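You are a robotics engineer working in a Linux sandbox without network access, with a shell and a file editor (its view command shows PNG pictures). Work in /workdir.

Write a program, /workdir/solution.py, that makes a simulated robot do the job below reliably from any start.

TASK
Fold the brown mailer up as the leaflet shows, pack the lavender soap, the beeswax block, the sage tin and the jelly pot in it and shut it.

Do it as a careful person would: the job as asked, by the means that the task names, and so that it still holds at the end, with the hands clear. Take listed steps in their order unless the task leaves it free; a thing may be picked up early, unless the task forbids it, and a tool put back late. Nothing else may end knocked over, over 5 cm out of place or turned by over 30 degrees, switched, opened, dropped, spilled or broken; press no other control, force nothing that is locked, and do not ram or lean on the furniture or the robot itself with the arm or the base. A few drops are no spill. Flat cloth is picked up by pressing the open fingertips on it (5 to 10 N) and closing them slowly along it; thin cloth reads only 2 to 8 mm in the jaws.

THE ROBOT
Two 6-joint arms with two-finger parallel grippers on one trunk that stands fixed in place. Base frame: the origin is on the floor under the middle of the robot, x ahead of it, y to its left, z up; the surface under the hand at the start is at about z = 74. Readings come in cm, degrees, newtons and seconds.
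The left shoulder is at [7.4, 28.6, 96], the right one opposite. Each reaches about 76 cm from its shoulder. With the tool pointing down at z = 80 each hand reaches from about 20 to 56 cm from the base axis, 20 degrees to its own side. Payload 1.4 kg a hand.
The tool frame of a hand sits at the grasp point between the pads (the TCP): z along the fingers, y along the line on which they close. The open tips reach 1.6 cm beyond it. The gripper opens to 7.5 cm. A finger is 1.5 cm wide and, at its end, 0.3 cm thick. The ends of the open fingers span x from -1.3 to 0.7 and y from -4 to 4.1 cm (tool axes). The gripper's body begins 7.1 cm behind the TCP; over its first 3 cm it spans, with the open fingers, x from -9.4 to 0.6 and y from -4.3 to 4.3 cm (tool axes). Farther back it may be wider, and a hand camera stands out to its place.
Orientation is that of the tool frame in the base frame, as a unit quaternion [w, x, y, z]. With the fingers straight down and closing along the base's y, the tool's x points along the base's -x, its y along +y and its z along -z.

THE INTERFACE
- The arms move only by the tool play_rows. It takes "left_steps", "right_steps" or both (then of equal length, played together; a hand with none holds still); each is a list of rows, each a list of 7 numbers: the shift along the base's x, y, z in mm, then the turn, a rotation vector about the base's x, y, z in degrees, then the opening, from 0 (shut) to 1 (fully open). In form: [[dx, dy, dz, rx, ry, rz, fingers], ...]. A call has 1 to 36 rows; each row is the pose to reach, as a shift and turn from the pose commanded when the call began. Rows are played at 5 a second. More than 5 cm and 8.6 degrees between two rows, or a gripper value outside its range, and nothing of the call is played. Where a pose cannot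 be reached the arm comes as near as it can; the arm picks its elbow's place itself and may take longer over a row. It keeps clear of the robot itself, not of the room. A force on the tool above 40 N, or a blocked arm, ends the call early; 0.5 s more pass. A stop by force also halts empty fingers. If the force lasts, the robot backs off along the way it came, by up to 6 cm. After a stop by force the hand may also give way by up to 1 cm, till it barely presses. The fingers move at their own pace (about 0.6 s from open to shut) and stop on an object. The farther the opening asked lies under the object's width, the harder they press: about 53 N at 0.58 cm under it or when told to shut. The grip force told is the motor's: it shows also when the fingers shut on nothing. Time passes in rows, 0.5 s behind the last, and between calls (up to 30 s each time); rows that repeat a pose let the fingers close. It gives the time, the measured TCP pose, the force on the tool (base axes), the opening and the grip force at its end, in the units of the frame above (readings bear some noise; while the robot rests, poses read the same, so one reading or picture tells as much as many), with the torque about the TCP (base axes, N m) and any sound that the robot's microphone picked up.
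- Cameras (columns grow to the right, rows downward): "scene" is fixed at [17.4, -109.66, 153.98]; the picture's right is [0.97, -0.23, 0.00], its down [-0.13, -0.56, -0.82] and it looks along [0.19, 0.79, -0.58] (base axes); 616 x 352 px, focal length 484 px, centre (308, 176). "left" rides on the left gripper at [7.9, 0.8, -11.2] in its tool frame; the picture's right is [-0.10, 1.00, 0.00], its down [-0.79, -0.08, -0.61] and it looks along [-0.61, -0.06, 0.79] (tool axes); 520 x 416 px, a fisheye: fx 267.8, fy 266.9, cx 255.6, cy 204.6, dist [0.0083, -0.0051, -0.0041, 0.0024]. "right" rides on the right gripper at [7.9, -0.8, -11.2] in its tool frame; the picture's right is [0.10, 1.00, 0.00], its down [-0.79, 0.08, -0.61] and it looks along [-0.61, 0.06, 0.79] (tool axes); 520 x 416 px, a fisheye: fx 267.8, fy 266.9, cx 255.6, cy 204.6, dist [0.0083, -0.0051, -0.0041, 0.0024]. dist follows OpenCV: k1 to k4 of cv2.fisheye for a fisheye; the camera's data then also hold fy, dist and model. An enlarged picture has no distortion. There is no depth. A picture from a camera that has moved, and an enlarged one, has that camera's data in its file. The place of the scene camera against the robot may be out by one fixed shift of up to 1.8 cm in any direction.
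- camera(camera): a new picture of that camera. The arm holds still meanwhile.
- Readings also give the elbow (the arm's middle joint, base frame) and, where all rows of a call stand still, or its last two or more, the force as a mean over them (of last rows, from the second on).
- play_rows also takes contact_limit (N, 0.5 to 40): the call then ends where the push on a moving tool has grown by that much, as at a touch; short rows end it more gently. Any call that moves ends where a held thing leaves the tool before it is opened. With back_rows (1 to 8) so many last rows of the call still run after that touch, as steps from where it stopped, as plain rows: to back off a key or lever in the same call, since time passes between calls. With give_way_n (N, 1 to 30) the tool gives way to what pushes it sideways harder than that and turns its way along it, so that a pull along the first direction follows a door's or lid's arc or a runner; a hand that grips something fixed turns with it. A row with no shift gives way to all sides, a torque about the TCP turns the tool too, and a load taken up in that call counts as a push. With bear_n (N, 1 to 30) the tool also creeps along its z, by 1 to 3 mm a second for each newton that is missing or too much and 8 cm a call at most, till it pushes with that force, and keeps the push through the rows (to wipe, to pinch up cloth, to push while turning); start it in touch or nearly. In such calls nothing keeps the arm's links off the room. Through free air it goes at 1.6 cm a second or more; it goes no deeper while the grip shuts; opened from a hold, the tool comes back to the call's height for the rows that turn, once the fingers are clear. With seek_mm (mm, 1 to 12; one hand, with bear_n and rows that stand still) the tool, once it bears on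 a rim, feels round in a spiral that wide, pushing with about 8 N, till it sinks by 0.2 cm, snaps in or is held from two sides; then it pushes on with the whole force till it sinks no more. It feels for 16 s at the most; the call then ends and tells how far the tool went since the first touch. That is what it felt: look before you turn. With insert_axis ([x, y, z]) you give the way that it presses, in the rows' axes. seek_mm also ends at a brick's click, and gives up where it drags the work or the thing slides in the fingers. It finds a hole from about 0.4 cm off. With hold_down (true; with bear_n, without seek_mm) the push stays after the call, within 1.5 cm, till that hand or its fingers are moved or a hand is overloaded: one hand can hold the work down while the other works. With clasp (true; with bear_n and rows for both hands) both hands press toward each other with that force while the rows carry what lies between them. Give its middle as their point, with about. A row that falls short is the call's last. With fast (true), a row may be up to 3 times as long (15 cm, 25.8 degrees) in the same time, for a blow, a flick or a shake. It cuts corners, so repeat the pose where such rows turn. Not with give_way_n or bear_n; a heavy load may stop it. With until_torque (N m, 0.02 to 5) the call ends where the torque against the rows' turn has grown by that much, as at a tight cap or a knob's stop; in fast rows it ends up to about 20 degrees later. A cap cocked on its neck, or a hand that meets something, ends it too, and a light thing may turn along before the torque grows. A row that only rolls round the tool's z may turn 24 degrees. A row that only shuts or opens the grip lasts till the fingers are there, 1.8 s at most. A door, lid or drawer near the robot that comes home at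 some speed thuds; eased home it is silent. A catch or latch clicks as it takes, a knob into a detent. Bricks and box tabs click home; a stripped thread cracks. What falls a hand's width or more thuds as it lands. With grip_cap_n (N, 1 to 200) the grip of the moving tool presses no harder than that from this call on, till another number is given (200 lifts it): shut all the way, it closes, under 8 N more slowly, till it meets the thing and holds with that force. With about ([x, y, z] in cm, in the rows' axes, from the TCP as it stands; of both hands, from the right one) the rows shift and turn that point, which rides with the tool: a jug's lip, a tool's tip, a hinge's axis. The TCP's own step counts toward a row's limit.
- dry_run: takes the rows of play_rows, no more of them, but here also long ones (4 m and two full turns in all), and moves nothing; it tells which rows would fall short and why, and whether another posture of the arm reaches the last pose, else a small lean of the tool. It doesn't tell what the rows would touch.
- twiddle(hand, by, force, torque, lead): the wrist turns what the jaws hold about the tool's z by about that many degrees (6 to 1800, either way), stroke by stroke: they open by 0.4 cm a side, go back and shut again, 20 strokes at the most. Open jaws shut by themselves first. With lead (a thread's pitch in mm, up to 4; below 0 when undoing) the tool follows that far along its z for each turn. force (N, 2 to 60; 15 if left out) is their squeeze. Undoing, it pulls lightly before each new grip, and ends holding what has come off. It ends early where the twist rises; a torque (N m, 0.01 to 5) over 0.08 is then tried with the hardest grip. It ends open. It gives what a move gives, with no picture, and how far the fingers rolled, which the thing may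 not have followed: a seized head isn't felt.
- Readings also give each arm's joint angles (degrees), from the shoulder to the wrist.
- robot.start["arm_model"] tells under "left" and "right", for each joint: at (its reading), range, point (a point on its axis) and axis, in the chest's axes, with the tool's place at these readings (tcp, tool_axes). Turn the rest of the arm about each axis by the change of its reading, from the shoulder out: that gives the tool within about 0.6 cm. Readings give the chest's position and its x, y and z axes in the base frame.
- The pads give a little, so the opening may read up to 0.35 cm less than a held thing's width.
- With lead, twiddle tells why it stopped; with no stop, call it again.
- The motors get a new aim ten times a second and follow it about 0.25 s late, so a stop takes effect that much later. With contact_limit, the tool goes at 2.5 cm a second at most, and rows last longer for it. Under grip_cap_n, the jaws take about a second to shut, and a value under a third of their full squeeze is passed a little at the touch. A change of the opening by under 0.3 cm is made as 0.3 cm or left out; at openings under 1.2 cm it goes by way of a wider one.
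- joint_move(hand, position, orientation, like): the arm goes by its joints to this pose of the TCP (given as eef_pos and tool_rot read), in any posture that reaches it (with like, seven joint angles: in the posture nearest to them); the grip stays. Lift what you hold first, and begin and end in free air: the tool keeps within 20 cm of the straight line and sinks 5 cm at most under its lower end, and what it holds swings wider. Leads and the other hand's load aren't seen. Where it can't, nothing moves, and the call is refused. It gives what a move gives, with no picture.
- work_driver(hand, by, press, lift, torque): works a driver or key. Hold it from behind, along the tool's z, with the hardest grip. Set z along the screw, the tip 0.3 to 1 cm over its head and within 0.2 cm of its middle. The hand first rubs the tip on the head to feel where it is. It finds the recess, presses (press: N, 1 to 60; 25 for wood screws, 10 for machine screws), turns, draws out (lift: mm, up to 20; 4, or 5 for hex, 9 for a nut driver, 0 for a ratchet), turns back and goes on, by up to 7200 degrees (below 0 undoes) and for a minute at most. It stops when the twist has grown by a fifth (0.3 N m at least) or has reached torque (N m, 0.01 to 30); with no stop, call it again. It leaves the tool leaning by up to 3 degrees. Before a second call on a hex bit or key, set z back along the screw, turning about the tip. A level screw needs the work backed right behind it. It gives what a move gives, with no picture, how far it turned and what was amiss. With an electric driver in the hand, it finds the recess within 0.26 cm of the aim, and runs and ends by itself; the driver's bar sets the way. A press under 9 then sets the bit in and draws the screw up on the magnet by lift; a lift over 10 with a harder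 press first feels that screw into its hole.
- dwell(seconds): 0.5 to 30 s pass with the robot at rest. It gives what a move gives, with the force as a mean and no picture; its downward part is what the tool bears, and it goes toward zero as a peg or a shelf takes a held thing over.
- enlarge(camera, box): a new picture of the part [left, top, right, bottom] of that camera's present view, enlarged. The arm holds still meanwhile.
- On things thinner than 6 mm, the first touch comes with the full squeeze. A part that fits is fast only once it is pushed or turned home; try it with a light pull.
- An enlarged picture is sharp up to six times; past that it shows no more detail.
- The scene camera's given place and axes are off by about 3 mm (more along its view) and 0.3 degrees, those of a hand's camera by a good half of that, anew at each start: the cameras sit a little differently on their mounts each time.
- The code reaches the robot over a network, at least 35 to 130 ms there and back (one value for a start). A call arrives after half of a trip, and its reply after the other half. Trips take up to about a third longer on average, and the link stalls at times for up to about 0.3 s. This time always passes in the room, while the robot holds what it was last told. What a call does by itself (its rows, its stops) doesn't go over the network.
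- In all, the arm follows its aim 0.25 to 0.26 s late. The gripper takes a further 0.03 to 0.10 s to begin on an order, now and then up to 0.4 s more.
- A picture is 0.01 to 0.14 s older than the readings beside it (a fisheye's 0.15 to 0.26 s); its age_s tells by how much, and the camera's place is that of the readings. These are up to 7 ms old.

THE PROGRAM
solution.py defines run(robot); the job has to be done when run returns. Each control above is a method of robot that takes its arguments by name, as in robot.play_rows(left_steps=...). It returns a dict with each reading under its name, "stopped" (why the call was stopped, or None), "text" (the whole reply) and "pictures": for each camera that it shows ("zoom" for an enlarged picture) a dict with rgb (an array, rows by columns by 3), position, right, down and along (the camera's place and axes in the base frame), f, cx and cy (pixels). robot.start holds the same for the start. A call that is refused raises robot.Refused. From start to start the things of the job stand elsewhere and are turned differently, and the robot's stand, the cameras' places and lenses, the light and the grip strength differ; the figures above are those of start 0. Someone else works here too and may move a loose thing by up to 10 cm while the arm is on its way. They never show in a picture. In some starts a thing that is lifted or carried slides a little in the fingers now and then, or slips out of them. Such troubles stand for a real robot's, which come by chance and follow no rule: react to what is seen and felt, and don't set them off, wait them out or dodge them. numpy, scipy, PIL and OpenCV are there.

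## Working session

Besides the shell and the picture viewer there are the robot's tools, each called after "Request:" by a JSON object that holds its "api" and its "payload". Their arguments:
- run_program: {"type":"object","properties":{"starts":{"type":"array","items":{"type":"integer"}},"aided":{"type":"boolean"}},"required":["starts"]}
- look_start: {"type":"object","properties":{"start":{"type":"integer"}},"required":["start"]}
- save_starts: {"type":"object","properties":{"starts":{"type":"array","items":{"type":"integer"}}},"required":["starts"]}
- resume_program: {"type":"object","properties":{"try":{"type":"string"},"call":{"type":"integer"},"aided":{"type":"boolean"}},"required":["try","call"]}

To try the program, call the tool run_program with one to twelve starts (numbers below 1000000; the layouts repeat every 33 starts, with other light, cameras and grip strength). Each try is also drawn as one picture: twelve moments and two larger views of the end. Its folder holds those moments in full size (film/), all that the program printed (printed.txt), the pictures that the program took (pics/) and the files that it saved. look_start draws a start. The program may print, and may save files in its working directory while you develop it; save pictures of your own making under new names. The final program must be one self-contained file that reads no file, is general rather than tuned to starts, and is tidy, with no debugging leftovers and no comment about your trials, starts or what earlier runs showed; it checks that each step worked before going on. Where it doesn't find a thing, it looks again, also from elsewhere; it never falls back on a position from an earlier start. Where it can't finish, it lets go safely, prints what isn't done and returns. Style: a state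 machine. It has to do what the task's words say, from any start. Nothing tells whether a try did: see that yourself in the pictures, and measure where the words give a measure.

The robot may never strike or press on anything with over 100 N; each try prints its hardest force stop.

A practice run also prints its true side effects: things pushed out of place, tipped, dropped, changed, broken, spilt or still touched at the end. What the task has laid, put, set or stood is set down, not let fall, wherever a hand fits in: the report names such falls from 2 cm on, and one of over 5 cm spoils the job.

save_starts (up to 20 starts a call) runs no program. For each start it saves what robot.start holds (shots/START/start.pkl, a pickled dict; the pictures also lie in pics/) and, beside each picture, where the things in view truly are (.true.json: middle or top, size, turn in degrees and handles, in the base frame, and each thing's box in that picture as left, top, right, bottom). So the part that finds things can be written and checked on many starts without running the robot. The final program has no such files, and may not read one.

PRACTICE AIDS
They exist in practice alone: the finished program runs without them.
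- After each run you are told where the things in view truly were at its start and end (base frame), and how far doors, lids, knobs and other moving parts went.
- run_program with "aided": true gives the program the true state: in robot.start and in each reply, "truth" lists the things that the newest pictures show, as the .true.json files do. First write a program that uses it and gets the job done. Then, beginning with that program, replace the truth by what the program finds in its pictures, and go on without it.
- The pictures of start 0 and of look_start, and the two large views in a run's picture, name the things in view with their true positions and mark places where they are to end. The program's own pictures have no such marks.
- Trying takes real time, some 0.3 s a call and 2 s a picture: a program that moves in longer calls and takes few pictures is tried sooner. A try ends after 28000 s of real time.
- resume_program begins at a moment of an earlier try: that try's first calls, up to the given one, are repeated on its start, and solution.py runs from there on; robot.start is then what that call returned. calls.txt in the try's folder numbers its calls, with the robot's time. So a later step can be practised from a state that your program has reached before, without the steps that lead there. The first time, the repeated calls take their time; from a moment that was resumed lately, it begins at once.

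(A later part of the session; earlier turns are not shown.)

```bash
cd /workdir/dev && cat src/a_geom.py src/b_kin.py src/c_fit.py
```

```text
import contextlib
import copy
import itertools
import re
from collections import Counter
from functools import partial

import numpy as np
import cv2
from scipy.optimize import least_squares
from scipy.spatial import cKDTree
from scipy.spatial.distance import cdist
from scipy.spatial.transform import Rotation as Rot

TABLE = 74.0
CARD = 0.28
OPEN = 7.5
TIP = 1.6
X, Y, Z = np.eye(3)


# ---------------------------------------------------------------- poses

def unit(v):
    v = np.asarray(v, float)
    return v / np.linalg.norm(v)


def turn(axis, degrees):
    return cv2.Rodrigues(unit(axis) * np.radians(degrees))[0]


def turns(axis, degrees):
    return Rot.from_rotvec(np.radians(degrees)[:, None] * axis)


def angle_about(axis, a, b):
    """Degrees about a unit axis from the direction a to the direction b."""
    return np.degrees(np.arctan2(np.cross(a, b) @ axis, (a * b).sum(axis=-1) - (a @ axis) * (b @ axis)))


def rotvec(R):
    return Rot.from_matrix(R).as_rotvec()


def pose(R=None, p=(0, 0, 0)):
    T = np.eye(4)
    if R is not None:
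        T[:3, :3] = R
    T[:3, 3] = p
    return T


def inverse(T):
    return pose(T[:3, :3].T, -T[:3, :3].T @ T[:3, 3])


def apply(T, points):
    return np.asarray(points, float) @ T[:3, :3].T + T[:3, 3]


def about(point, axis, degrees):
    R = turn(axis, degrees)
    return pose(R, np.asarray(point, float) - R @ point)


def twist(x):
    """Pose from a shift (cm) and a rotation vector (radians)."""
    return pose(cv2.Rodrigues(np.asarray(x[3:6], float))[0], x[:3])


def untwist(T):
    return np.r_[T[:3, 3], rotvec(T[:3, :3])]


def blend(A, B, s):
    R = cv2.Rodrigues(s * rotvec(B[:3, :3] @ A[:3, :3].T))[0] @ A[:3, :3]
    return pose(R, A[:3, 3] + s * (B[:3, 3] - A[:3, 3]))


def gap(A, B):
    """Distance (cm) and angle (degrees) between two poses."""
    return (np.linalg.norm(A[:3, 3] - B[:3, 3]),
            np.degrees(np.linalg.norm(rotvec(B[:3, :3] @ A[:3, :3].T))))


def flat_pose(x, y, yaw, z=TABLE):
    return pose(turn(Z, yaw), (x, y, z))


def yaw_of(T):
    return np.degrees(np.arctan2(T[1, 0], T[0, 0]))


def heading(degrees):
    return np.array([np.cos(np.radians(degrees)), np.sin(np.radians(degrees)), 0.0])


def shifted(T, shift):
    return pose(p=shift) @ T


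def wrap(degrees, period=360.0):
    return (degrees + period / 2) % period - period / 2


# ---------------------------------------------------------------- the mailer
# Mailer frame: origin under the middle of the floor, x towards the lid, y to
# the left. Every panel is given as it lies in the flat blank.

def mirrored(half):
    return half + [(u, -v) for u, v in reversed(half)]


def make_panels():
    """name: (parent, point on the crease, axis of the fold, outline)."""
    panels = {
        'floor': (None, (0, 0), X, mirrored([(-6.15, 9.83), (6.15, 9.83)])),
        'front': ('floor', (-6.15, 0), Y, mirrored([(-11.35, .3), (-11.7, .8), (-12.38, 1.05), (-12.38, 9.5), (-6.15, 9.5)])),
        'back': ('floor', (6.15, 0), -Y, mirrored([(6.15, 9.5), (12.42, 9.5)])),
        'lid': ('back', (12.42, 0), -Y, mirrored([(12.42, 8.72), (24.38, 8.72)])),
        'tuck': ('lid', (24.38, 0), -Y, mirrored([(24.38, 8.15), (27.7, 8.15), (28.75, 7.85), (29.55, 7.05), (29.85, 6.0)])),
    }
    ear = [(12.2, 9.5), (12.0, 12.75), (10.63, 15.2), (6.9, 15.2), (6.48, 14.75), (6.48, 9.5)]
    wing = [(12.65, 8.72), (12.8, 9.4), (13.2, 10.4), (14.1, 11.55), (15.3, 12.55), (17.7, 14.0), (21.75, 14.0), (23.6, 8.72)]
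    inner = [(-5.85, 16.81), (-5.55, 22.87), (-4.4, 22.87), (-4.2, 23.17), (-2.2, 23.17), (-2.0, 22.87),
             (2.0, 22.87), (2.2, 23.17), (4.2, 23.17), (4.4, 22.87), (5.55, 22.87), (5.85, 16.81)]
    for side, s in (('L', 1), ('R', -1)):
        for name, parent, crease, outline in (
                ('outer' + side, 'floor', 9.83, [(-6.25, 9.83), (-6.25, 16.12), (6.25, 16.12), (6.25, 9.83)]),
                ('top' + side, 'outer' + side, 16.12, [(-5.87, 16.12), (-5.87, 16.81), (5.87, 16.81), (5.87, 16.12)]),
                ('inner' + side, 'top' + side, 16.81, inner),
                ('frontear' + side, 'front', 9.5, [(-u, v) for u, v in ear]),
                ('backear' + side, 'back', 9.5, ear),
                ('wing' + side, 'lid', 8.72, wing)):
            panels[name] = (parent, (0, s * crease), s * X, [(u, s * v) for u, v in outline])
    return {name: (parent, np.array([*crease, CARD / 2]), axis, np.array(outline, float))
            for name, (parent, crease, axis, outline) in panels.items()}


PANELS = make_panels()
NAMES = list(PANELS)


def panel_poses(angles):
    """For each panel, the pose that carries it from the flat blank to its folded place."""
    poses = {}
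    for name, (parent, crease, axis, _) in PANELS.items():
        poses[name] = np.eye(4) if parent is None else poses[parent] @ about(crease, axis, angles.get(name, 0.0))
    return poses


def inside_outline(outline, points):
    a, b = outline, np.roll(outline, -1, axis=0)
    u, v = points[:, :1], points[:, 1:2]
    spans = (a[:, 1] > v) != (b[:, 1] > v)
    slope = (b[:, 0] - a[:, 0]) / np.where(b[:, 1] == a[:, 1], 1.0, b[:, 1] - a[:, 1])
    return (spans & (u < a[:, 0] + (v - a[:, 1]) * slope)).sum(axis=1) % 2 == 1


# ---------------------------------------------------------------- cameras

class View:
    """One picture with its lens and its place as the robot reads it."""

    def __init__(self, picture):
        self.rgb = np.asarray(picture['rgb'])
        self.height, self.width = self.rgb.shape[:2]
        self.f = np.array([picture['f'], picture.get('fy', picture['f'])], float)
        self.centre = np.array([picture['cx'], picture['cy']], float)
        self.dist = np.array(picture['dist'], float) if picture.get('model') == 'fisheye' else None
        axes = np.array([picture['right'], picture['down'], picture['along']], float).T
        self.read_pose = pose(Rot.from_matrix(axes).as_matrix(), picture['position'])

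    def bent(self, theta):
        k, t = self.dist, theta * theta
        return theta * (1 + t * (k[0] + t * (k[1] + t * (k[2] + t * k[3]))))

    def project(self, P):
        """Pixels of points given in the camera's frame."""
        if self.dist is None:
            return self.centre + self.f * P[..., :2] / np.maximum(P[..., 2:], 1e-3)
        r = np.maximum(np.hypot(P[..., 0], P[..., 1]), 1e-9)
        return self.centre + self.f * P[..., :2] * (self.bent(np.arctan2(r, P[..., 2])) / r)[..., None]

    def rays(self, pixels):
        q = (np.asarray(pixels, float) - self.centre) / self.f
        if self.dist is None:
            d = np.concatenate([q, np.ones(q.shape[:-1] + (1,))], axis=-1)
            return d / np.linalg.norm(d, axis=-1, keepdims=True)
        r = np.maximum(np.hypot(q[..., 0], q[..., 1]), 1e-9)
        theta = np.array(r)
        for _ in range(5):
            theta += r - self.bent(theta)
        return np.concatenate([q * (np.sin(theta) / r)[..., None], np.cos(theta)[..., None]], axis=-1)


# ---------------------------------------------------------------- arms

class Chain:
    """Kinematics of one arm, from the model that the robot tells."""

    def __init__(self, model, chest):
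        used = [i for i, a in enumerate(model['axis']) if np.linalg.norm(a) > 0.5]
        self.used = used
        self.at = np.array(model['at'], float)[used]
        self.range = np.array(model['range'], float)[used]
        self.points = apply(chest, np.array(model['point'], float)[used])
        self.axes = np.array([unit(model['axis'][i]) for i in used]) @ chest[:3, :3].T
        self.tool = chest @ pose(Rot.from_matrix(np.array(model['tool_axes']).T).as_matrix(), model['tcp'])
        shoulder, elbow, wrist = self.points[1:4]
        straight = self.at[2] - angle_about(self.axes[2], elbow - shoulder, wrist - elbow)
        self.range[2, 0] = max(self.range[2, 0], straight + 6)

    def forward(self, q):
        """Tool pose, and a point and the direction of each joint's axis."""
        T, points, axes = np.eye(4), [], []
        for point, axis, angle in zip(self.points, self.axes, q - self.at):
            points.append(apply(T, point))
            axes.append(T[:3, :3] @ axis)
            T = T @ about(point, axis, angle)
        return T @ self.tool, np.array(points), np.array(axes)

    def forward_many(self, Q):
        """The same for many postures at once."""
        R, p, points, axes = np.tile(np.eye(3), (len(Q), 1, 1)), np.zeros((len(Q), 3)), [], []
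        for point, axis, angles in zip(self.points, self.axes, np.radians(Q - self.at).T):
            points.append(R @ point + p)
            axes.append(R @ axis)
            R = R @ Rot.from_rotvec(angles[:, None] * axis).as_matrix()
            p = points[-1] - R @ point
        return R @ self.tool[:3, :3], R @ self.tool[:3, 3] + p, np.stack(points, 1), np.stack(axes, 1)

    def jacobian(self, q):
        T, points, axes = self.forward(q)
        return T, np.vstack([np.cross(axes, T[:3, 3] - points).T, axes.T])

    def room(self, Q):
        """How far (degrees) the joints stay from their ends."""
        return np.minimum(Q - self.range[:, 0], self.range[:, 1] - Q).min(axis=-1)

    def postures(self, poses):
        """Joint angles for many tool poses at once, in closed form, and which of the poses are near enough."""
        foot, shoulder, elbow, wrist = self.points[:4]
        swing, pitch, _, _, nod, roll = self.axes
        centre = self.points[5] + roll * ((self.points[4] - self.points[5]) @ roll)
        motion = Rot.from_matrix(poses[:, :3, :3] @ self.tool[:3, :3].T)
        goal = poses[:, :3, 3] + motion.apply(centre - self.tool[:3, 3])
        swung = angle_about(swing, centre - foot, goal - foot)
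        goal, motion = foot + turns(swing, -swung).apply(goal - foot), turns(swing, -swung) * motion
        pitched = angle_about(pitch, roll, motion.apply(roll))
        reach = goal - turns(pitch, pitched).apply(centre - wrist) - shoulder
        motion = turns(pitch, -pitched) * motion
        upper, fore = elbow - shoulder, wrist - elbow
        cosine = ((reach ** 2).sum(axis=1) - upper @ upper - fore @ fore) / (2 * np.linalg.norm(upper) * np.linalg.norm(fore))
        bend = angle_about(pitch, upper, fore)
        bent = np.sign(bend) * np.degrees(np.arccos(np.clip(cosine, -1, 1))) - bend
        raised = angle_about(pitch, upper + turns(pitch, bent).apply(fore), reach)
        nodded = angle_about(nod, roll, motion.apply(roll))
        rolled = angle_about(roll, nod, (turns(nod, -nodded) * motion).apply(nod))
        Q = self.at + np.c_[swung, np.c_[raised, bent, pitched - raised - bent] * np.sign(self.axes[1:4] @ pitch), nodded, rolled]
        middle = self.range.mean(axis=1)
        return middle + wrap(Q - middle), np.abs(cosine) < 0.998

    def solve(self, goal, q=None):
        """Joint angles for a tool pose, and how far (degrees) they stay from their ends; below 0 if out of reach."""
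        q = self.postures(goal[None])[0][0] if q is None else np.array(q, float)
        for _ in range(40):
            T, J = self.jacobian(q)
            miss = np.r_[goal[:3, 3] - T[:3, 3], 20 * rotvec(goal[:3, :3] @ T[:3, :3].T)]
            if np.linalg.norm(miss) < 0.02:
                return q, self.room(q)
            J[3:] *= 20
            step = np.degrees(np.linalg.solve(J.T @ J + 2.0 * np.eye(6), J.T @ miss))
            q = q + step * min(1.0, 25 / np.abs(step).max())
            q[5] = wrap(q[5])
        return q, -90.0

    def nearest(self, goal, q, ends):
        """Joint angles within these ends that bring the fingertips to those of a pose which is out of reach."""
        def miss(q):
            T = self.forward(q)[0]
            return np.r_[apply(T, TIP * Z) - apply(goal, TIP * Z), 2 * rotvec(T[:3, :3] @ goal[:3, :3].T)]
        return least_squares(miss, np.clip(q, *(ends + (0.1, -0.1)).T), bounds=ends.T, max_nfev=25).x


def make_chains(start):
    chest = pose(np.array(start['chest axes'], float).T, start['chest position'])
    return {side: Chain(start['arm_model'][side], chest) for side in ('left', 'right')}


# ---------------------------------------------------------------- fitting the mailer to a picture

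def make_edge_samples(step=0.45):
    """Points along the panels' outlines: panel, place in the blank, outward direction, panel beyond a crease."""
    index, places, outward = [], [], []
    for i, name in enumerate(NAMES):
        outline = PANELS[name][3]
        for a, b in zip(outline, np.roll(outline, -1, axis=0)):
            length = np.linalg.norm(b - a)
            if length < 0.7:
                continue
            n = np.array([b[1] - a[1], a[0] - b[0]]) / length
            if inside_outline(outline, ((a + b) / 2 + 0.02 * n)[None])[0]:
                n = -n
            for s in (np.arange(round(length / step)) + 0.5) / round(length / step):
                index.append(i)
                places.append(a + s * (b - a))
                outward.append(n)
    index, places, outward = np.array(index), np.array(places), np.array(outward)
    beyond = np.full(len(index), -1)
    for i, name in enumerate(NAMES):
        beyond[inside_outline(PANELS[name][3], places + 0.05 * outward)] = i
    return index, np.c_[places, np.full(len(index), CARD / 2)], np.c_[outward, np.zeros(len(index))], beyond


EDGE_PANEL, EDGE_PLACE, EDGE_OUT, EDGE_BEYOND = make_edge_samples()


def first_hit(poses, origin, targets):
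    """For rays from origin through targets: the nearest panel met, and where (1 = at the target)."""
    best, which = np.full(len(targets), np.inf), np.full(len(targets), -1)
    for i, name in enumerate(NAMES):
        back = inverse(poses[name])
        o = apply(back, origin)
        d = apply(back, targets) - o
        face = CARD if o[2] > CARD / 2 else 0.0
        s = (face - o[2]) / np.where(np.abs(d[:, 2]) < 1e-9, 1e-9, d[:, 2])
        hit = (s > 0) & (s < best)
        hit[hit] = inside_outline(PANELS[name][3], o[:2] + s[hit, None] * d[hit, :2])
        best[hit], which[hit] = s[hit], i
    return which, best


ANCESTORS = np.zeros((len(NAMES), len(NAMES)), bool)
for _i, _name in enumerate(NAMES):
    if PANELS[_name][0] is not None:
        ANCESTORS[_i] = ANCESTORS[NAMES.index(PANELS[_name][0])]
        ANCESTORS[_i, _i] = True


def dots(a, b):
    return np.einsum('ni,ni->n', a, b)


def subset(edges, which):
    return {key: values[which] for key, values in edges.items()}


def sample(image, pixels):
    pixels = np.asarray(pixels, np.float32)
    return cv2.remap(image, pixels[..., 0], pixels[..., 1], cv2.INTER_LINEAR, borderMode=cv2.BORDER_REPLICATE)


def ramp(values, low, high):
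    return np.clip((values - low) / (high - low), 0, 1)


def prepare(view):
    """Brightness, brownness and greenness of each pixel against the table's, and where the picture shows the robot or nothing."""
    rgb = cv2.GaussianBlur(view.rgb.astype(np.float32), (0, 0), 0.7) + 10
    red, green, blue = np.moveaxis(np.log(rgb), 2, 0)
    light, brown = np.log(rgb.mean(axis=2)), red - blue
    bright = np.percentile(light, 85)
    lit = light > bright - 0.45
    white = np.percentile(brown[lit], 10)
    dark = ((light < bright - 0.75) & (brown < white + 0.2)) | (light < bright - 1.7)
    dark = cv2.morphologyEx(dark.astype(np.uint8), cv2.MORPH_OPEN, np.ones((5, 5), np.uint8))
    dark[[0, -1], :] = dark[:, [0, -1]] = 1
    view.hidden = cv2.dilate(dark, np.ones((5, 5), np.uint8))
    view.features = np.dstack([light, brown, view.hidden.astype(np.float32)])
    colours = np.dstack([light, brown, green - (red + blue) / 2])
    view.colours = colours - np.median(colours[lit & (brown < np.percentile(brown[lit], 3) + 0.08)], axis=0)
    light, brown, green = np.moveaxis(cv2.GaussianBlur(view.colours, (0, 0), 1.2), 2, 0)
    plain = ramp(np.abs(green - 0.12 * brown), 0.08, 0.04) * (1 - view.hidden)
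    tan = ramp(brown + 0.25 * light, 0.14, 0.28)
    view.bare = plain * (1 - tan) * ramp(light, -0.85, -0.55)
    view.card = plain * tan * ramp(brown, 1.1, 0.9) * ramp(light, -1.6, -1.2)
    view.coarse = cv2.resize(view.card - view.bare, None, fx=0.25, fy=0.25, interpolation=cv2.INTER_AREA)


def visible_edges(view, camera, angles):
    """The mailer's edges that a camera (its pose in the mailer's frame) should see."""
    poses = panel_poses(angles)
    all_poses = np.array([poses[n] for n in NAMES])
    T = all_poses[EDGE_PANEL]
    eye = camera[:3, 3]
    middle = np.einsum('nij,nj->ni', T[:, :3, :3], EDGE_PLACE) + T[:, :3, 3]
    out = np.einsum('nij,nj->ni', T[:, :3, :3], EDGE_OUT)
    sight = eye - middle
    sight /= np.linalg.norm(sight, axis=1, keepdims=True)
    facing = dots(T[:, :3, 2], sight)
    face = T[:, :3, 2] * np.sign(facing)[:, None]
    crease = EDGE_BEYOND >= 0
    bent = dots(T[:, :3, 2], all_poses[EDGE_BEYOND, :3, 2]) < 0.9
    cut_seen = (dots(out, sight) > 0) & ~crease
    P = middle + face * np.where(cut_seen, -CARD / 2, CARD / 2)[:, None] - out * (crease & (facing > 0))[:, None] * CARD / 2
    to_camera = inverse(camera)
    Pc = apply(to_camera, P)
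    pixel = view.project(Pc)
    i = np.flatnonzero((pixel > 3).all(axis=1) & (pixel < (view.width - 4, view.height - 4)).all(axis=1)
                       & (Pc[:, 2] > 1) & (np.abs(facing) > 0.07) & (bent | ~crease))
    own, _ = first_hit(poses, eye, middle[i] + face[i] * CARD / 2 - 0.2 * out[i])
    i = i[own == EDGE_PANEL[i]]
    tangent = view.project(apply(to_camera, P[i] + 0.05 * np.cross(face[i], out[i]))) - pixel[i]
    normal = np.c_[tangent[:, 1], -tangent[:, 0]] / np.linalg.norm(tangent, axis=1, keepdims=True)
    normal *= np.sign(dots(normal, view.project(apply(to_camera, P[i] + 0.05 * out[i])) - pixel[i]))[:, None]
    behind, depth = first_hit(poses, eye, apply(camera, view.rays(pixel[i] + 4 * normal)))
    step = np.abs(dots(all_poses[behind, :3, 2], face[i])) < 0.9
    step |= ~crease[i] & (depth - np.linalg.norm(Pc[i], axis=1) > 1.5)
    edges = dict(panel=EDGE_PANEL[i], point=Pc[i], pixel=pixel[i], normal=normal, outline=behind < 0)
    return subset(edges, (behind < 0) | step)


def edge_slopes(view, camera, angles, edges):
    """Pixels by which each edge moves with the camera's pose and with the fold angles."""
    shifts = np.stack([view.project(edges['point'] + 0.01 * e) - edges['pixel'] for e in np.eye(3)], axis=2) / 0.01
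    slope = np.einsum('ni,nij->nj', edges['normal'], shifts)
    poses, by_angle = panel_poses(angles), np.zeros((len(slope), len(NAMES)))
    for k, name in enumerate(NAMES):
        T = inverse(camera) @ poses[name]
        motion = np.cross(T[:3, :3] @ PANELS[name][2], edges['point'] - apply(T, PANELS[name][1]))
        by_angle[:, k] = ANCESTORS[edges['panel'], k] * dots(slope, motion) * np.pi / 180
    return np.c_[-slope, np.cross(slope, edges['point'])], by_angle


def edge_strength(view, edges, reach):
    """How much the picture looks like each edge, at each whole pixel across it."""
    if not len(edges['pixel']):
        return np.zeros((0, 2 * reach + 1))
    offsets = np.arange(-reach - 3, reach + 4)
    line = edges['pixel'][:, None] + offsets[None, :, None] * edges['normal'][:, None]
    side = np.c_[edges['normal'][:, 1], -edges['normal'][:, 0]][:, None]
    profile = sum(sample(view.features, line + k * side) for k in (-1.5, 0, 1.5)) / 3
    fall = (profile[:, 1:-5] + profile[:, 2:-4] - profile[:, 4:-2] - profile[:, 5:-1]) / 2
    strength = np.where(edges['outline'][:, None], fall[..., 1] - 0.5 * fall[..., 0],
                        0.8 * np.abs(fall[..., 0]) + 0.4 * np.abs(fall[..., 1]))
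    hidden = (profile[:, 1:-5, 2] + profile[:, 5:-1, 2]) > 0
    return np.where(hidden, 0.0, np.maximum(strength, 1e-3))


def trust_in(strength):
    return ramp(strength, 0.06, 0.18)


def agreement(view, camera, angles, reach=2):
    """Edges and faces that the picture bears out count for a shape; those that it does not, against."""
    edges = visible_edges(view, camera, angles)
    s = edge_strength(view, edges, reach)
    found = trust_in((s * (1 - 0.04 * np.arange(-reach, reach + 1) ** 2)).max(axis=1, initial=0))
    cover = view.coarse[silhouette(view, camera, rim_points(angles)) > 0].sum()
    return (found - np.where(edges['outline'], 0.45, 0.3)) @ (s.min(axis=1, initial=1) > 0) + 0.06 * cover


def best_camera_shift(view, edges, covariance):
    """The change of the camera's pose, drawn from its covariance, that best lays the outline on the picture."""
    random = np.random.default_rng(0)
    edges = subset(edges, slice(None, None, 1 + len(edges['pixel']) // 150))
    root, best = np.linalg.cholesky(covariance + 1e-9 * np.eye(6)), np.zeros((1, 6))
    for count, scale, blur in ((1500, 1.2, 5.0), (800, 0.4, 3.5), (500, 0.15, 2.0)):
        soft = cv2.GaussianBlur(view.features, (0, 0), blur)
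        draws = np.vstack([best, best[random.integers(len(best), size=count)] + scale * random.normal(size=(count, 6))])
        shifts = draws @ root.T
        pixels = view.project(np.einsum('kni,kij->knj', edges['point'] - shifts[:, None, :3], Rot.from_rotvec(shifts[:, 3:]).as_matrix()))
        inner, outer = [sample(soft, pixels + k * 1.5 * blur * edges['normal']) for k in (-1, 1)]
        score = (np.clip(inner[..., 1] - outer[..., 1], -0.3, 0.3) * (inner[..., 2] + outer[..., 2] < 0.4)).sum(axis=1)
        best = draws[np.argsort(0.15 * (draws ** 2).sum(axis=1) - score)[:12]]
    return root @ best[0]


def make_rims(step=3.0):
    """The panels' outlines, with points enough to bend in a fisheye picture."""
    rims = {}
    for name, (_, _, _, outline) in PANELS.items():
        points = [np.linspace(a, b, 1 + int(np.linalg.norm(b - a) / step), endpoint=False) for a, b in zip(outline, np.roll(outline, -1, axis=0))]
        rims[name] = np.insert(np.vstack(points), 2, CARD / 2, axis=1)
    return rims


RIMS = make_rims()
RIM_ENDS = np.cumsum([len(RIMS[name]) for name in NAMES])[:-1]


def rim_points(angles):
    poses = panel_poses(angles)
    return np.vstack([apply(poses[name], RIMS[name]) for name in NAMES])


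def silhouette(view, camera, rims):
    """The pixels of a view's coarse map that the mailer covers."""
    mask = np.zeros(view.coarse.shape, np.uint8)
    for rim in np.split((4 * view.project(apply(inverse(camera), rims)) - 6).astype(np.int32), RIM_ENDS):
        cv2.fillPoly(mask, [rim], 1, shift=4)
    return mask


def search_mailer(sights, angles, guess, shift, degrees):
    """The pose on the table, this near a guess, at which the mailer's silhouette covers card and is ringed by
    none in these (view, camera pose) pairs."""
    rims = rim_points(angles)

    def cover(x):
        total = 0.0
        for view, camera in sights:
            mask = silhouette(view, inverse(flat_pose(*x)) @ camera, rims)
            total += view.coarse[mask > 0].sum() - 1.5 * view.coarse[cv2.dilate(mask, np.ones((7, 7), np.uint8)) > mask].sum()
        return total

    centre = np.r_[guess[:2, 3], yaw_of(guess)]
    axes = [c + np.linspace(-reach, reach, 1 + 2 * round(reach / step)) for c, reach, step in zip(centre, (shift, shift, degrees), (5, 5, 15))]
    found = []
    for x in sorted(itertools.product(*axes), key=cover)[-8:]:
        for step in (2.5, 2.5, 1.2, 1.2, 0.6, 0.6, 0.3):
            for move in step * np.diag([1, 1, 3]):
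                x = max((x + k * move for k in (0, 1, -1)), key=cover)
        found.append(x)
    return flat_pose(*max(found, key=cover))
```

```bash
cd /workdir/dev && cat src/d_world.py src/e_body.py
```

```text
# ---------------------------------------------------------------- what the robot believes

SIDES = ('left', 'right')
SIGN = {'left': 1, 'right': -1}
OTHER = {'left': 'right', 'right': 'left'}
OFFSET_SPREAD = np.array([0.6, 1.5, 2.5, 3.5, 2.0, 2.5])
PLAY_SPREAD = np.array([0.15, 0.3, 0.4, 0.55, 0.4, 0.75])
JOINT_FRICTION = np.array([0.3, 1.2, 0.8, 0.75, 0.8, 0.8])
JOINT_LAG = np.array([0, 0, 0, 0.45, 0.45, 0.45])
JOINT_STIFFNESS = np.array([80.0, 80, 80, 10, 10, 10])
FOUND, SURE = 0.4, 0.58
AT_REST = {name: (-60 if 'ear' in name else -25, 120) for name in NAMES}
BOX, FOLDS = slice(36, 42), slice(42, 42 + len(NAMES))


def read_pose(reply, side):
    w, x, y, z = reply[side + '_tool_rot']
    return pose(Rot.from_quat([x, y, z, w]).as_matrix(), reply[side + '_eef_pos'])


class Belief:
    """Kalman estimate of each arm's errors (joint offsets, foot, tool, play in the
    gears), of the mailer's pose and of its fold angles."""

    fixed = frozenset(['tuck'])

    def __init__(self, chains):
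        self.chains = chains
        self.box = flat_pose(38, 0, 0)
        self.x = np.zeros(FOLDS.stop)
        arm = np.r_[OFFSET_SPREAD, [1.2] * 3, [0.3] * 3, PLAY_SPREAD]
        self.P = np.diag(np.r_[arm, arm, 20, 20, 0.02, 0.001, 0.001, 1.0, [0.2] * len(NAMES)] ** 2)
        for side in SIDES:
            q, _ = chains[side].solve(pose(turn(Z, -30 * SIGN[side]) @ np.diag([-1.0, 1, -1]), (35, 12 * SIGN[side], 85)))
            J = self.arm_jacobian(side, q, self.tool(side, q)[:3, 3])[:3]
            self.P = np.linalg.inv(np.linalg.inv(self.P) + J.T @ J / 0.6 ** 2)

    def copy(self):
        other = copy.copy(self)
        other.box, other.x, other.P = self.box.copy(), self.x.copy(), self.P.copy()
        return other

    def errors(self, side):
        x = self.x[18 * SIDES.index(side):]
        return x[:6] + x[12:18], x[6:9], x[9:12]

    def tool(self, side, q):
        """Where the tool truly is at these joint readings."""
        joints, foot, tip = self.errors(side)
        return pose(p=foot) @ self.chains[side].forward(q + joints)[0] @ pose(p=tip)

    def joints_for(self, side, T, near):
        """The joint readings at which the tool is at a pose, or as nearly as it can be."""
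        joints, foot, tip = self.errors(side)
        chain, goal = self.chains[side], pose(p=-foot) @ T @ pose(p=-tip)
        q, room = chain.solve(goal, None if near is None else near + joints)
        if room <= -90 or chain.room(q - joints) < 2.5:
            q = chain.nearest(goal, q if near is None else near + joints, chain.range + joints[:, None] + (2.5, -2.5))
        return q - joints

    def postures(self, side, poses):
        """Joint readings for many poses at once, and how far (degrees) they stay from their ends."""
        joints, foot, tip = self.errors(side)
        chain = self.chains[side]
        Q, near = chain.postures(pose(p=-foot) @ poses @ pose(p=-tip))
        return Q - joints, np.where(near, chain.room(Q - joints), -90.0)

    def arm_jacobian(self, side, q, point):
        """Shift and turn (base axes) of a point on the hand for each entry of the state."""
        joints, foot, _ = self.errors(side)
        T, points, axes = self.chains[side].forward(q + joints)
        J, k = np.zeros((6, len(self.x))), 18 * SIDES.index(side)
        J[:, k:k + 6] = J[:, k + 12:k + 18] = np.vstack([np.cross(axes, point - foot - points).T, axes.T]) * np.pi / 180
        J[:3, k + 6:k + 9] = np.eye(3)
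        J[:3, k + 9:k + 12] = T[:3, :3]
        return J

    def camera(self, side, q, mount):
        """A hand camera's pose in the mailer's frame, and how it changes with the state."""
        C = self.tool(side, q) @ mount
        J = self.arm_jacobian(side, q, C[:3, 3])
        axes = self.box[:3, :3]
        J[:3, 36:39] = -axes
        J[:3, 39:42] = -np.cross(axes.T, C[:3, 3] - self.box[:3, 3]).T
        J[3:, 39:42] = -axes
        return inverse(self.box) @ C, np.vstack([C[:3, :3].T @ J[:3], C[:3, :3].T @ J[3:]])

    def shifted(self, dx):
        other = self.copy()
        other.x = self.x + dx
        other.x[BOX] = 0
        other.box = self.box @ twist(dx[BOX])
        return other

    def measured(self, row, miss, spread):
        gain = self.P @ row / (row @ self.P @ row + spread ** 2)
        other = self.shifted(gain * miss)
        other.P = self.P - np.outer(gain, row @ self.P)
        return other

    @property
    def angles(self):
        return dict(zip(NAMES, self.x[FOLDS]))

    @property
    def doubts(self):
        return dict(zip(NAMES, np.sqrt(np.diag(self.P)[FOLDS])))

    def reset(self, i, spread):
        self.P[i, :] = self.P[:, i] = 0
        self.P[i, i] = spread ** 2

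    def expect(self, name, angle, spread):
        i = FOLDS.start + NAMES.index(name)
        self.x[i] = angle
        self.reset(i, spread)
        self.fixed -= {name}

    def fix(self, names, angle):
        """These folds stay at this angle till they are expected at another."""
        for name in names:
            self.expect(name, angle, 0.2)
        self.fixed |= set(names)

    def loosen(self, names, spread):
        for name in set(names) - self.fixed:
            self.expect(name, self.angles[name], max(spread, self.doubts[name]))

    def forget_place(self, shift, degrees):
        for i, spread in ((36, shift), (37, shift), (41, np.radians(degrees))):
            self.reset(i, spread)

    def nudged(self, shift, degrees):
        """The mailer may have slid by about this much."""
        for i, spread in ((36, shift), (37, shift), (41, np.radians(degrees))):
            self.P[i, i] += spread ** 2

    def joints_moved(self, side, travel):
        """The play in a joint is taken up anew as it moves."""
        k = 18 * SIDES.index(side) + 12
        keep = np.ones(len(self.x))
        keep[k:k + 6] = np.exp(-np.abs(travel) / 6.0)
        self.x *= keep
        self.P = self.P * np.outer(keep, keep)
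        self.P[range(k, k + 6), range(k, k + 6)] += (1 - keep[k:k + 6] ** 2) * PLAY_SPREAD ** 2


def refine(prior, dx, shot, panels, reaches):
    """Draws the belief onto the edges of these panels; gives the change, its information and each panel's share of matched edges."""
    view, dx = shot['view'], dx.copy()
    information = total = np.linalg.inv(prior.P)
    matched, seen = np.zeros(len(NAMES)), np.zeros(len(NAMES))
    for reach in reaches:
        now = prior.shifted(dx)
        camera, by_state = now.camera(shot['side'], shot['q'], shot['mount'])
        edges = visible_edges(view, camera, now.angles)
        edges = subset(edges, panels[edges['panel']] & (edges['outline'] | (reach <= 4)))
        if len(edges['panel']) < 10:
            continue
        s = edge_strength(view, edges, reach)
        k = np.clip(s.argmax(axis=1), 1, 2 * reach - 1)
        n = np.arange(len(k))
        a, b, c = s[n, k - 1], s[n, k], s[n, k + 1]
        miss = k - reach + np.clip(0.5 * (a - c) / np.minimum(a - 2 * b + c, -1e-6), -1, 1)
        trust = trust_in(b) * (a > 0) * (c > 0)
        by_camera, by_angle = edge_slopes(view, camera, now.angles, edges)
        J = by_camera @ by_state
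        J[:, FOLDS] = by_angle
        step = np.zeros(len(dx))
        for scale in (reach, reach / 2, reach / 4):
            w = trust / (1 + ((miss - J @ step) / max(scale, 0.8)) ** 2) ** 2 / np.where(edges['outline'], 4, 16)
            total = information + J.T @ (w[:, None] * J)
            step = np.linalg.solve(total, J.T @ (w * miss) - information @ dx)
        dx += step
        matched = np.bincount(edges['panel'], trust * (np.abs(miss - J @ step) < 1.8), len(NAMES))
        seen = np.bincount(edges['panel'], s[:, reach] > 0, len(NAMES))
    return dx, total, matched, seen


def support(view, camera, angles):
    """For each fold, how many of the edges that tell its angle the picture bears out, and how many it should."""
    edges = visible_edges(view, camera, angles)
    s = edge_strength(view, edges, 2)
    telling = np.minimum(np.abs(edge_slopes(view, camera, angles, edges)[1]) / 0.4, 1) ** 2 * (s.min(axis=1, initial=1) > 0)[:, None]
    return trust_in(s.max(axis=1, initial=0)) @ telling, telling.sum(axis=0)


def misjudged(belief, shot):
    """The raised folds for which a picture clearly shows another angle than is believed."""
    camera, angles, better = belief.camera(shot['side'], shot['q'], shot['mount'])[0], belief.angles, {}
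    for k in np.flatnonzero(ANCESTORS @ np.abs(belief.x[FOLDS]) > 5):
        def borne_out(angle):
            found, due = support(shot['view'], camera, {**angles, **better, NAMES[k]: angle})
            return found[k] - 0.55 * due[k]
        now = borne_out(angles[NAMES[k]])
        if now < -1 and NAMES[k] not in belief.fixed:
            best = max(np.unique(np.clip(angles[NAMES[k]] + np.arange(-44, 45, 2), *AT_REST[NAMES[k]])), key=borne_out)
            if borne_out(best) > max(5, now + 10):
                better[NAMES[k]] = best
    return better


def observe(prior, shot):
    """The belief after one picture, and the share of the mailer's edges that it found (None where too few are in view)."""
    result, share = fitted(prior, shot)
    if share is not None and share < SURE:
        result, share = max((result, share), fitted(prior, shot, 13), key=lambda fit: fit[1] or 0)
    better = misjudged(result, shot)
    if better and share is not None:
        prior = prior.copy()
        for name, angle in better.items():
            prior.expect(name, angle, 4)
        result, share = max((result, share), fitted(prior, shot), key=lambda fit: fit[1] or 0)
    return result, share


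def fitted(prior, shot, trusted=2.6):
    """Places the camera by the panels whose folds are in no more doubt than is trusted, then finds the doubtful folds."""
    view, doubts = shot['view'], np.sqrt(np.diag(prior.P)[FOLDS])
    doubtful = doubts > 2.6
    sure = ~(ANCESTORS & (doubts > trusted)).any(axis=1)
    dx = np.zeros(len(prior.x))
    camera, J = prior.camera(shot['side'], shot['q'], shot['mount'])
    edges = visible_edges(view, camera, prior.angles)
    edges = subset(edges, edges['outline'] & sure[edges['panel']])
    if len(edges['panel']) >= 15:
        S = J @ prior.P @ J.T
        by_camera, _ = edge_slopes(view, camera, prior.angles, edges)
        if np.median(dots(by_camera @ S, by_camera)) > 4.0 ** 2:
            dx = prior.P @ J.T @ np.linalg.solve(S + np.diag([1e-4] * 3 + [1e-6] * 3), best_camera_shift(view, edges, S))
        dx = refine(prior, dx, shot, sure, (8, 5, 3))[0]
    now = prior.shifted(dx)
    camera, angles = now.camera(shot['side'], shot['q'], shot['mount'])[0], now.angles
    for k in np.flatnonzero(doubtful):
        name, mean, doubt = NAMES[k], prior.angles[NAMES[k]], prior.doubts[NAMES[k]]
        offsets = np.arange(0, 2.7 * doubt if doubt < 30 else 150, 1.5 if ANCESTORS[:, k].sum() > 3 else 3.0)
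        offsets = np.unique(np.clip(mean + np.r_[offsets, -offsets], *AT_REST[name])) - mean
        angles[name] = mean + max(offsets, key=lambda d: agreement(view, camera, {**angles, name: mean + d}) - 0.7 * min(d ** 2 / doubt ** 2, 7))
        dx[FOLDS.start + k] = angles[name] - mean
    panels = np.ones(len(NAMES), bool)
    for reaches in ((4, 3), (3, 3)):
        dx, total, matched, seen = refine(prior, dx, shot, panels, reaches)
        if reaches[0] == 4:
            share = matched.sum() / seen.sum() if seen.sum() >= 25 else None
            for k in np.flatnonzero(doubtful):
                if matched @ ANCESTORS[:, k] < 4 + 0.3 * seen @ ANCESTORS[:, k]:
                    panels &= ~ANCESTORS[:, k]
                    dx[FOLDS.start + k] = 0
    result = prior.shifted(dx)
    result.P = np.linalg.inv(total)
    return result, share


# ---------------------------------------------------------------- moving the arms

MOST_PUSH = 29.0


class Trouble(Exception):
    """A step did not go as it should."""


class NoRoom(Trouble):
    """The hands cannot get to where a step needs them."""


class Way:
    """A pose for a tool to pass, with its opening (None: as before) and the force (N) that its tip is to exert."""

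    def __init__(self, T, grip=None, push=(0, 0, 0)):
        self.T, self.grip = T, grip
        self.push = np.array(push, float) / max(np.linalg.norm(push) / MOST_PUSH, 1)

    def carried(self, frame):
        return Way(frame @ self.T, self.grip, frame[:3, :3] @ self.push)


def ways(path):
    return [w if isinstance(w, Way) else Way(w) for w in (path if isinstance(path, list) else [path])]


class Arm:
    def __init__(self, side, chain, reply):
        self.side, self.chain = side, chain
        self.read(reply)
        self.rest()
        self.grip = min(self.width, OPEN)

    def read(self, reply):
        self.read_pose = read_pose(reply, self.side)
        self.q, _ = self.chain.solve(self.read_pose, np.array(reply[self.side + '_joint angles'], float)[self.chain.used])
        self.width = reply[self.side + '_width']
        self.force = np.array(reply[self.side + '_force'], float)

    def rest(self):
        self.command, self.aim, self.lead, self.push = self.read_pose, self.q.copy(), np.zeros(6), np.zeros(3)
        self.adrift = True

    def braced(self, Q, push):
        """The joint angles to ask for, so that the soft joints stand at Q while the tip pushes."""
        R, p, points, axes = self.chain.forward_many(np.atleast_2d(Q))
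        torque = np.cross(axes, (p + TIP * R[:, :, 2])[:, None] - points) @ push / 100
        return Q + np.degrees(torque / JOINT_STIFFNESS)

    def leading_to(self, row):
        """Rows from where the arm rests to this one."""
        return [tuple(a + s * (b - a) for a, b in zip((self.aim, self.lead, self.push, self.grip), row)) for s in np.linspace(0.1, 1, 10)]

    def commanded(self, aim, lead, push):
        q = self.braced(aim, push)[0] + lead
        return self.chain.forward(np.clip(q, self.chain.range[:, 0] + 2.5, self.chain.range[:, 1] - 2.5))[0]

    def commands(self, rows):
        """The poses to ask for in these rows; the slow joints of the wrist are asked a little earlier."""
        aims, poses = np.array([self.aim] + [row[0] for row in rows]), [self.command]
        for (aim, lead, push, _), pace in zip(rows, [*(aims[2:] - aims[:-2]) / 2, 0]):
            T = self.commanded(aim, lead + JOINT_LAG * pace, push)
            poses.append(blend(poses[-1], T, 1 / max(1, *np.divide(gap(poses[-1], T), (4.9, 8.4)))))
        return poses[1:]


class Body:
    """The two arms, moved by where their tools truly are."""

    def __init__(self, robot):
        self.robot = robot
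        chains = make_chains(robot.start)
        self.arms = {side: Arm(side, chains[side], robot.start) for side in SIDES}
        self.belief = Belief(chains)
        self.reply, self.carrier, self.clicks, self.plate_margin = robot.start, None, 0, 1.0

    def tool(self, side):
        return self.belief.tool(side, self.arms[side].q)

    def aimed(self, side):
        return self.belief.tool(side, self.arms[side].aim)

    def posture(self, side, T, near=None):
        q = self.belief.joints_for(side, T, near)
        if np.greater(gap(self.belief.tool(side, q), T), (0.6, 12)).any():
            raise Trouble(f'the {side} hand cannot reach {np.round(T[:3, 3], 1)}')
        return q

    def take(self, reply):
        for side, arm in self.arms.items():
            before = arm.q
            arm.read(reply)
            self.belief.joints_moved(side, arm.q - before)
        self.reply = reply
        self.clicks += reply['text'].count('click')
        self.plate_margin = min(self.plate_margin + 0.7 * ("robot's body" in reply['text']), 2.4)

    def anchor(self, side):
        """Makes the pose at which an arm stands its commanded pose, which a broken-off move leaves unknown."""
        arm = self.arms[side]
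        try:
            reply = self.robot.joint_move(hand=side, position=self.reply[side + '_eef_pos'],
                                          orientation=self.reply[side + '_tool_rot'], like=self.reply[side + '_joint angles'])
        except self.robot.Refused:
            return
        arm.rest()
        arm.adrift = False
        self.take(reply)

    def play(self, plans, **options):
        """Plays rows of (joint aim, lead against friction, push, opening) for one or both arms; tells whether all were played."""
        while all(plans.values()):
            steps, asked = {}, {}
            for side, plan in plans.items():
                arm = self.arms[side]
                asked[side] = [(T, *row) for T, row in zip(arm.commands(plan[:36]), plan)]
                steps[side + '_steps'] = [[*(10 * (T[:3, 3] - arm.command[:3, 3])).tolist(),
                                           *np.degrees(rotvec(T[:3, :3] @ arm.command[:3, :3].T)).tolist(),
                                           float(np.clip(grip / OPEN, 0, 1))] for T, _, _, _, grip in asked[side]]
            reply = self.robot.play_rows(**steps, **options)
            self.take(reply)
            short = dict(re.findall(r'(left|right) hand out of reach.*?row (\d+)', reply['text']))
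            last = min(map(int, short.values()), default=0) - 1
            for side in plans:
                arm = self.arms[side]
                arm.command, arm.aim, arm.lead, arm.push, arm.grip = asked[side][last]
            for side, arm in self.arms.items():
                if reply['stopped'] or side in short:
                    before = arm.aim, arm.lead, arm.push, arm.grip
                    arm.rest()
                    if side not in plans and before[2].any():
                        self.anchor(side)
                        self.play({side: arm.leading_to(before)})
            for side, arm in self.arms.items():
                if not arm.push.any() and (arm.adrift or gap(arm.read_pose, arm.command)[0] > 4):
                    self.anchor(side)
            card_left = None if self.carrier else re.search(r'row (\d+).*left the tool', reply['stopped'] or '')
            if card_left:
                row = min(int(card_left[1]), len(plan) - 1)
                plans = {side: self.arms[side].leading_to(plan[row]) + plan[row + 1:] for side, plan in plans.items()}
            elif reply['stopped'] or short:
                return False
            else:
                plans = {side: plan[36:] for side, plan in plans.items()}
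        return True

    def move(self, paths, speed=2.5, hold=0, ramp=3.0, leading=0.85, **options):
        """Takes the tools along their ways (base frame), the two in step; speed is in cm a row."""
        paths = {side: [Way(self.aimed(side), self.arms[side].grip, self.arms[side].push)] + ways(path) for side, path in paths.items()}
        legs = max(len(path) for path in paths.values()) - 1
        counts = np.ones(legs, int)
        for path in paths.values():
            path += [path[-1]] * (legs + 1 - len(path))
            for i, (a, b) in enumerate(zip(path, path[1:])):
                distance, angle = gap(a.T, b.T)
                strain = np.linalg.norm(b.push - a.push)
                counts[i] = max(counts[i], 1 + int(max(distance / speed, angle / min(6.0, 4 * speed)) + strain / ramp))
        plans = {side: [] for side in paths}
        for side, path in paths.items():
            arm = self.arms[side]
            q, lead, grip = arm.aim, arm.lead, arm.grip
            for a, b, count in zip(path, path[1:], counts):
                before, grip = grip, grip if b.grip is None else b.grip
                for s in np.arange(1, count + 1) / count:
                    aim = self.posture(side, blend(a.T, b.T, s), q)
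                    lead = np.clip(lead + 3 * (aim - q), -leading * JOINT_FRICTION, leading * JOINT_FRICTION)
                    q = aim
                    plans[side].append((q, lead, a.push + s * (b.push - a.push), before + s * (grip - before)))
            plans[side] += [plans[side][-1]] * hold
        return self.play(plans, **options)

    def follow(self, side, path, grip):
        """Takes one arm through these postures."""
        arm = self.arms[side]
        plan, lead = [], arm.lead
        for a, b in zip(path, path[1:]):
            poses = [arm.chain.forward(a + s * (b - a))[0] for s in np.linspace(0, 1, 9)]
            distance, angle = 8 * np.max([gap(A, B) for A, B in zip(poses, poses[1:])], axis=0)
            count = 1 + int(max(distance / 2.6, angle / 6.0))
            for s in np.arange(1, count + 1) / count:
                lead = np.clip(lead + 3 * (b - a) / count, -0.85 * JOINT_FRICTION, 0.85 * JOINT_FRICTION)
                plan.append((a + s * (b - a), lead, np.zeros(3)))
            if len(path) > 2:
                plan.append(plan[-1])
        grips = np.linspace(arm.grip, grip, len(plan) + 1)[1:]
        return self.play({side: [(*row, g) for row, g in zip(plan, grips)]})

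    def settle(self, sides, within=0.12, tries=3):
        """Works off what joint friction has left between aim and reading; in free air only."""
        for _ in range(tries):
            plans = {}
            for side in sides:
                arm = self.arms[side]
                distance, angle = gap(self.tool(side), self.aimed(side))
                if distance > within or angle > 10 * within:
                    miss = arm.aim - arm.q
                    pull = arm.lead + miss
                    back = (miss * pull < 0.25 * JOINT_FRICTION * np.abs(miss)) & (np.abs(miss) > 0.15)
                    lead = np.where(back, np.sign(miss) * 0.7 * JOINT_FRICTION, arm.lead + 0.9 * miss)
                    plans[side] = [(arm.aim, np.clip(lead, -2.5 * JOINT_FRICTION, 2.5 * JOINT_FRICTION), arm.push, arm.grip)]
            if not plans:
                return
            self.play(plans)

    def felt(self, side, height):
        """The lowest corner of the fingertips rests on something of this height."""
        arm = self.arms[side]
        corners = apply(self.tool(side), [(x, y * (arm.width / 2 + t), TIP) for x in (-0.6, 0.6) for y in (-1, 1) for t in (0, 0.3)])
        lowest = corners[corners[:, 2].argmin()]
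        miss = height - lowest[2]
        if abs(miss) < 1.0:
            self.belief = self.belief.measured(self.belief.arm_jacobian(side, arm.q, lowest)[2], miss, 0.05)
        return miss

    def shoot(self, side):
        view = View(self.robot.camera(camera=side)['pictures'][side])
        prepare(view)
        arm = self.arms[side]
        return dict(side=side, view=view, q=arm.q.copy(), mount=inverse(arm.read_pose) @ view.read_pose)

    def digest(self, shot, least=FOUND):
        belief, share = observe(self.belief, shot)
        if (share or 0) >= least:
            self.belief = belief
        return share
```

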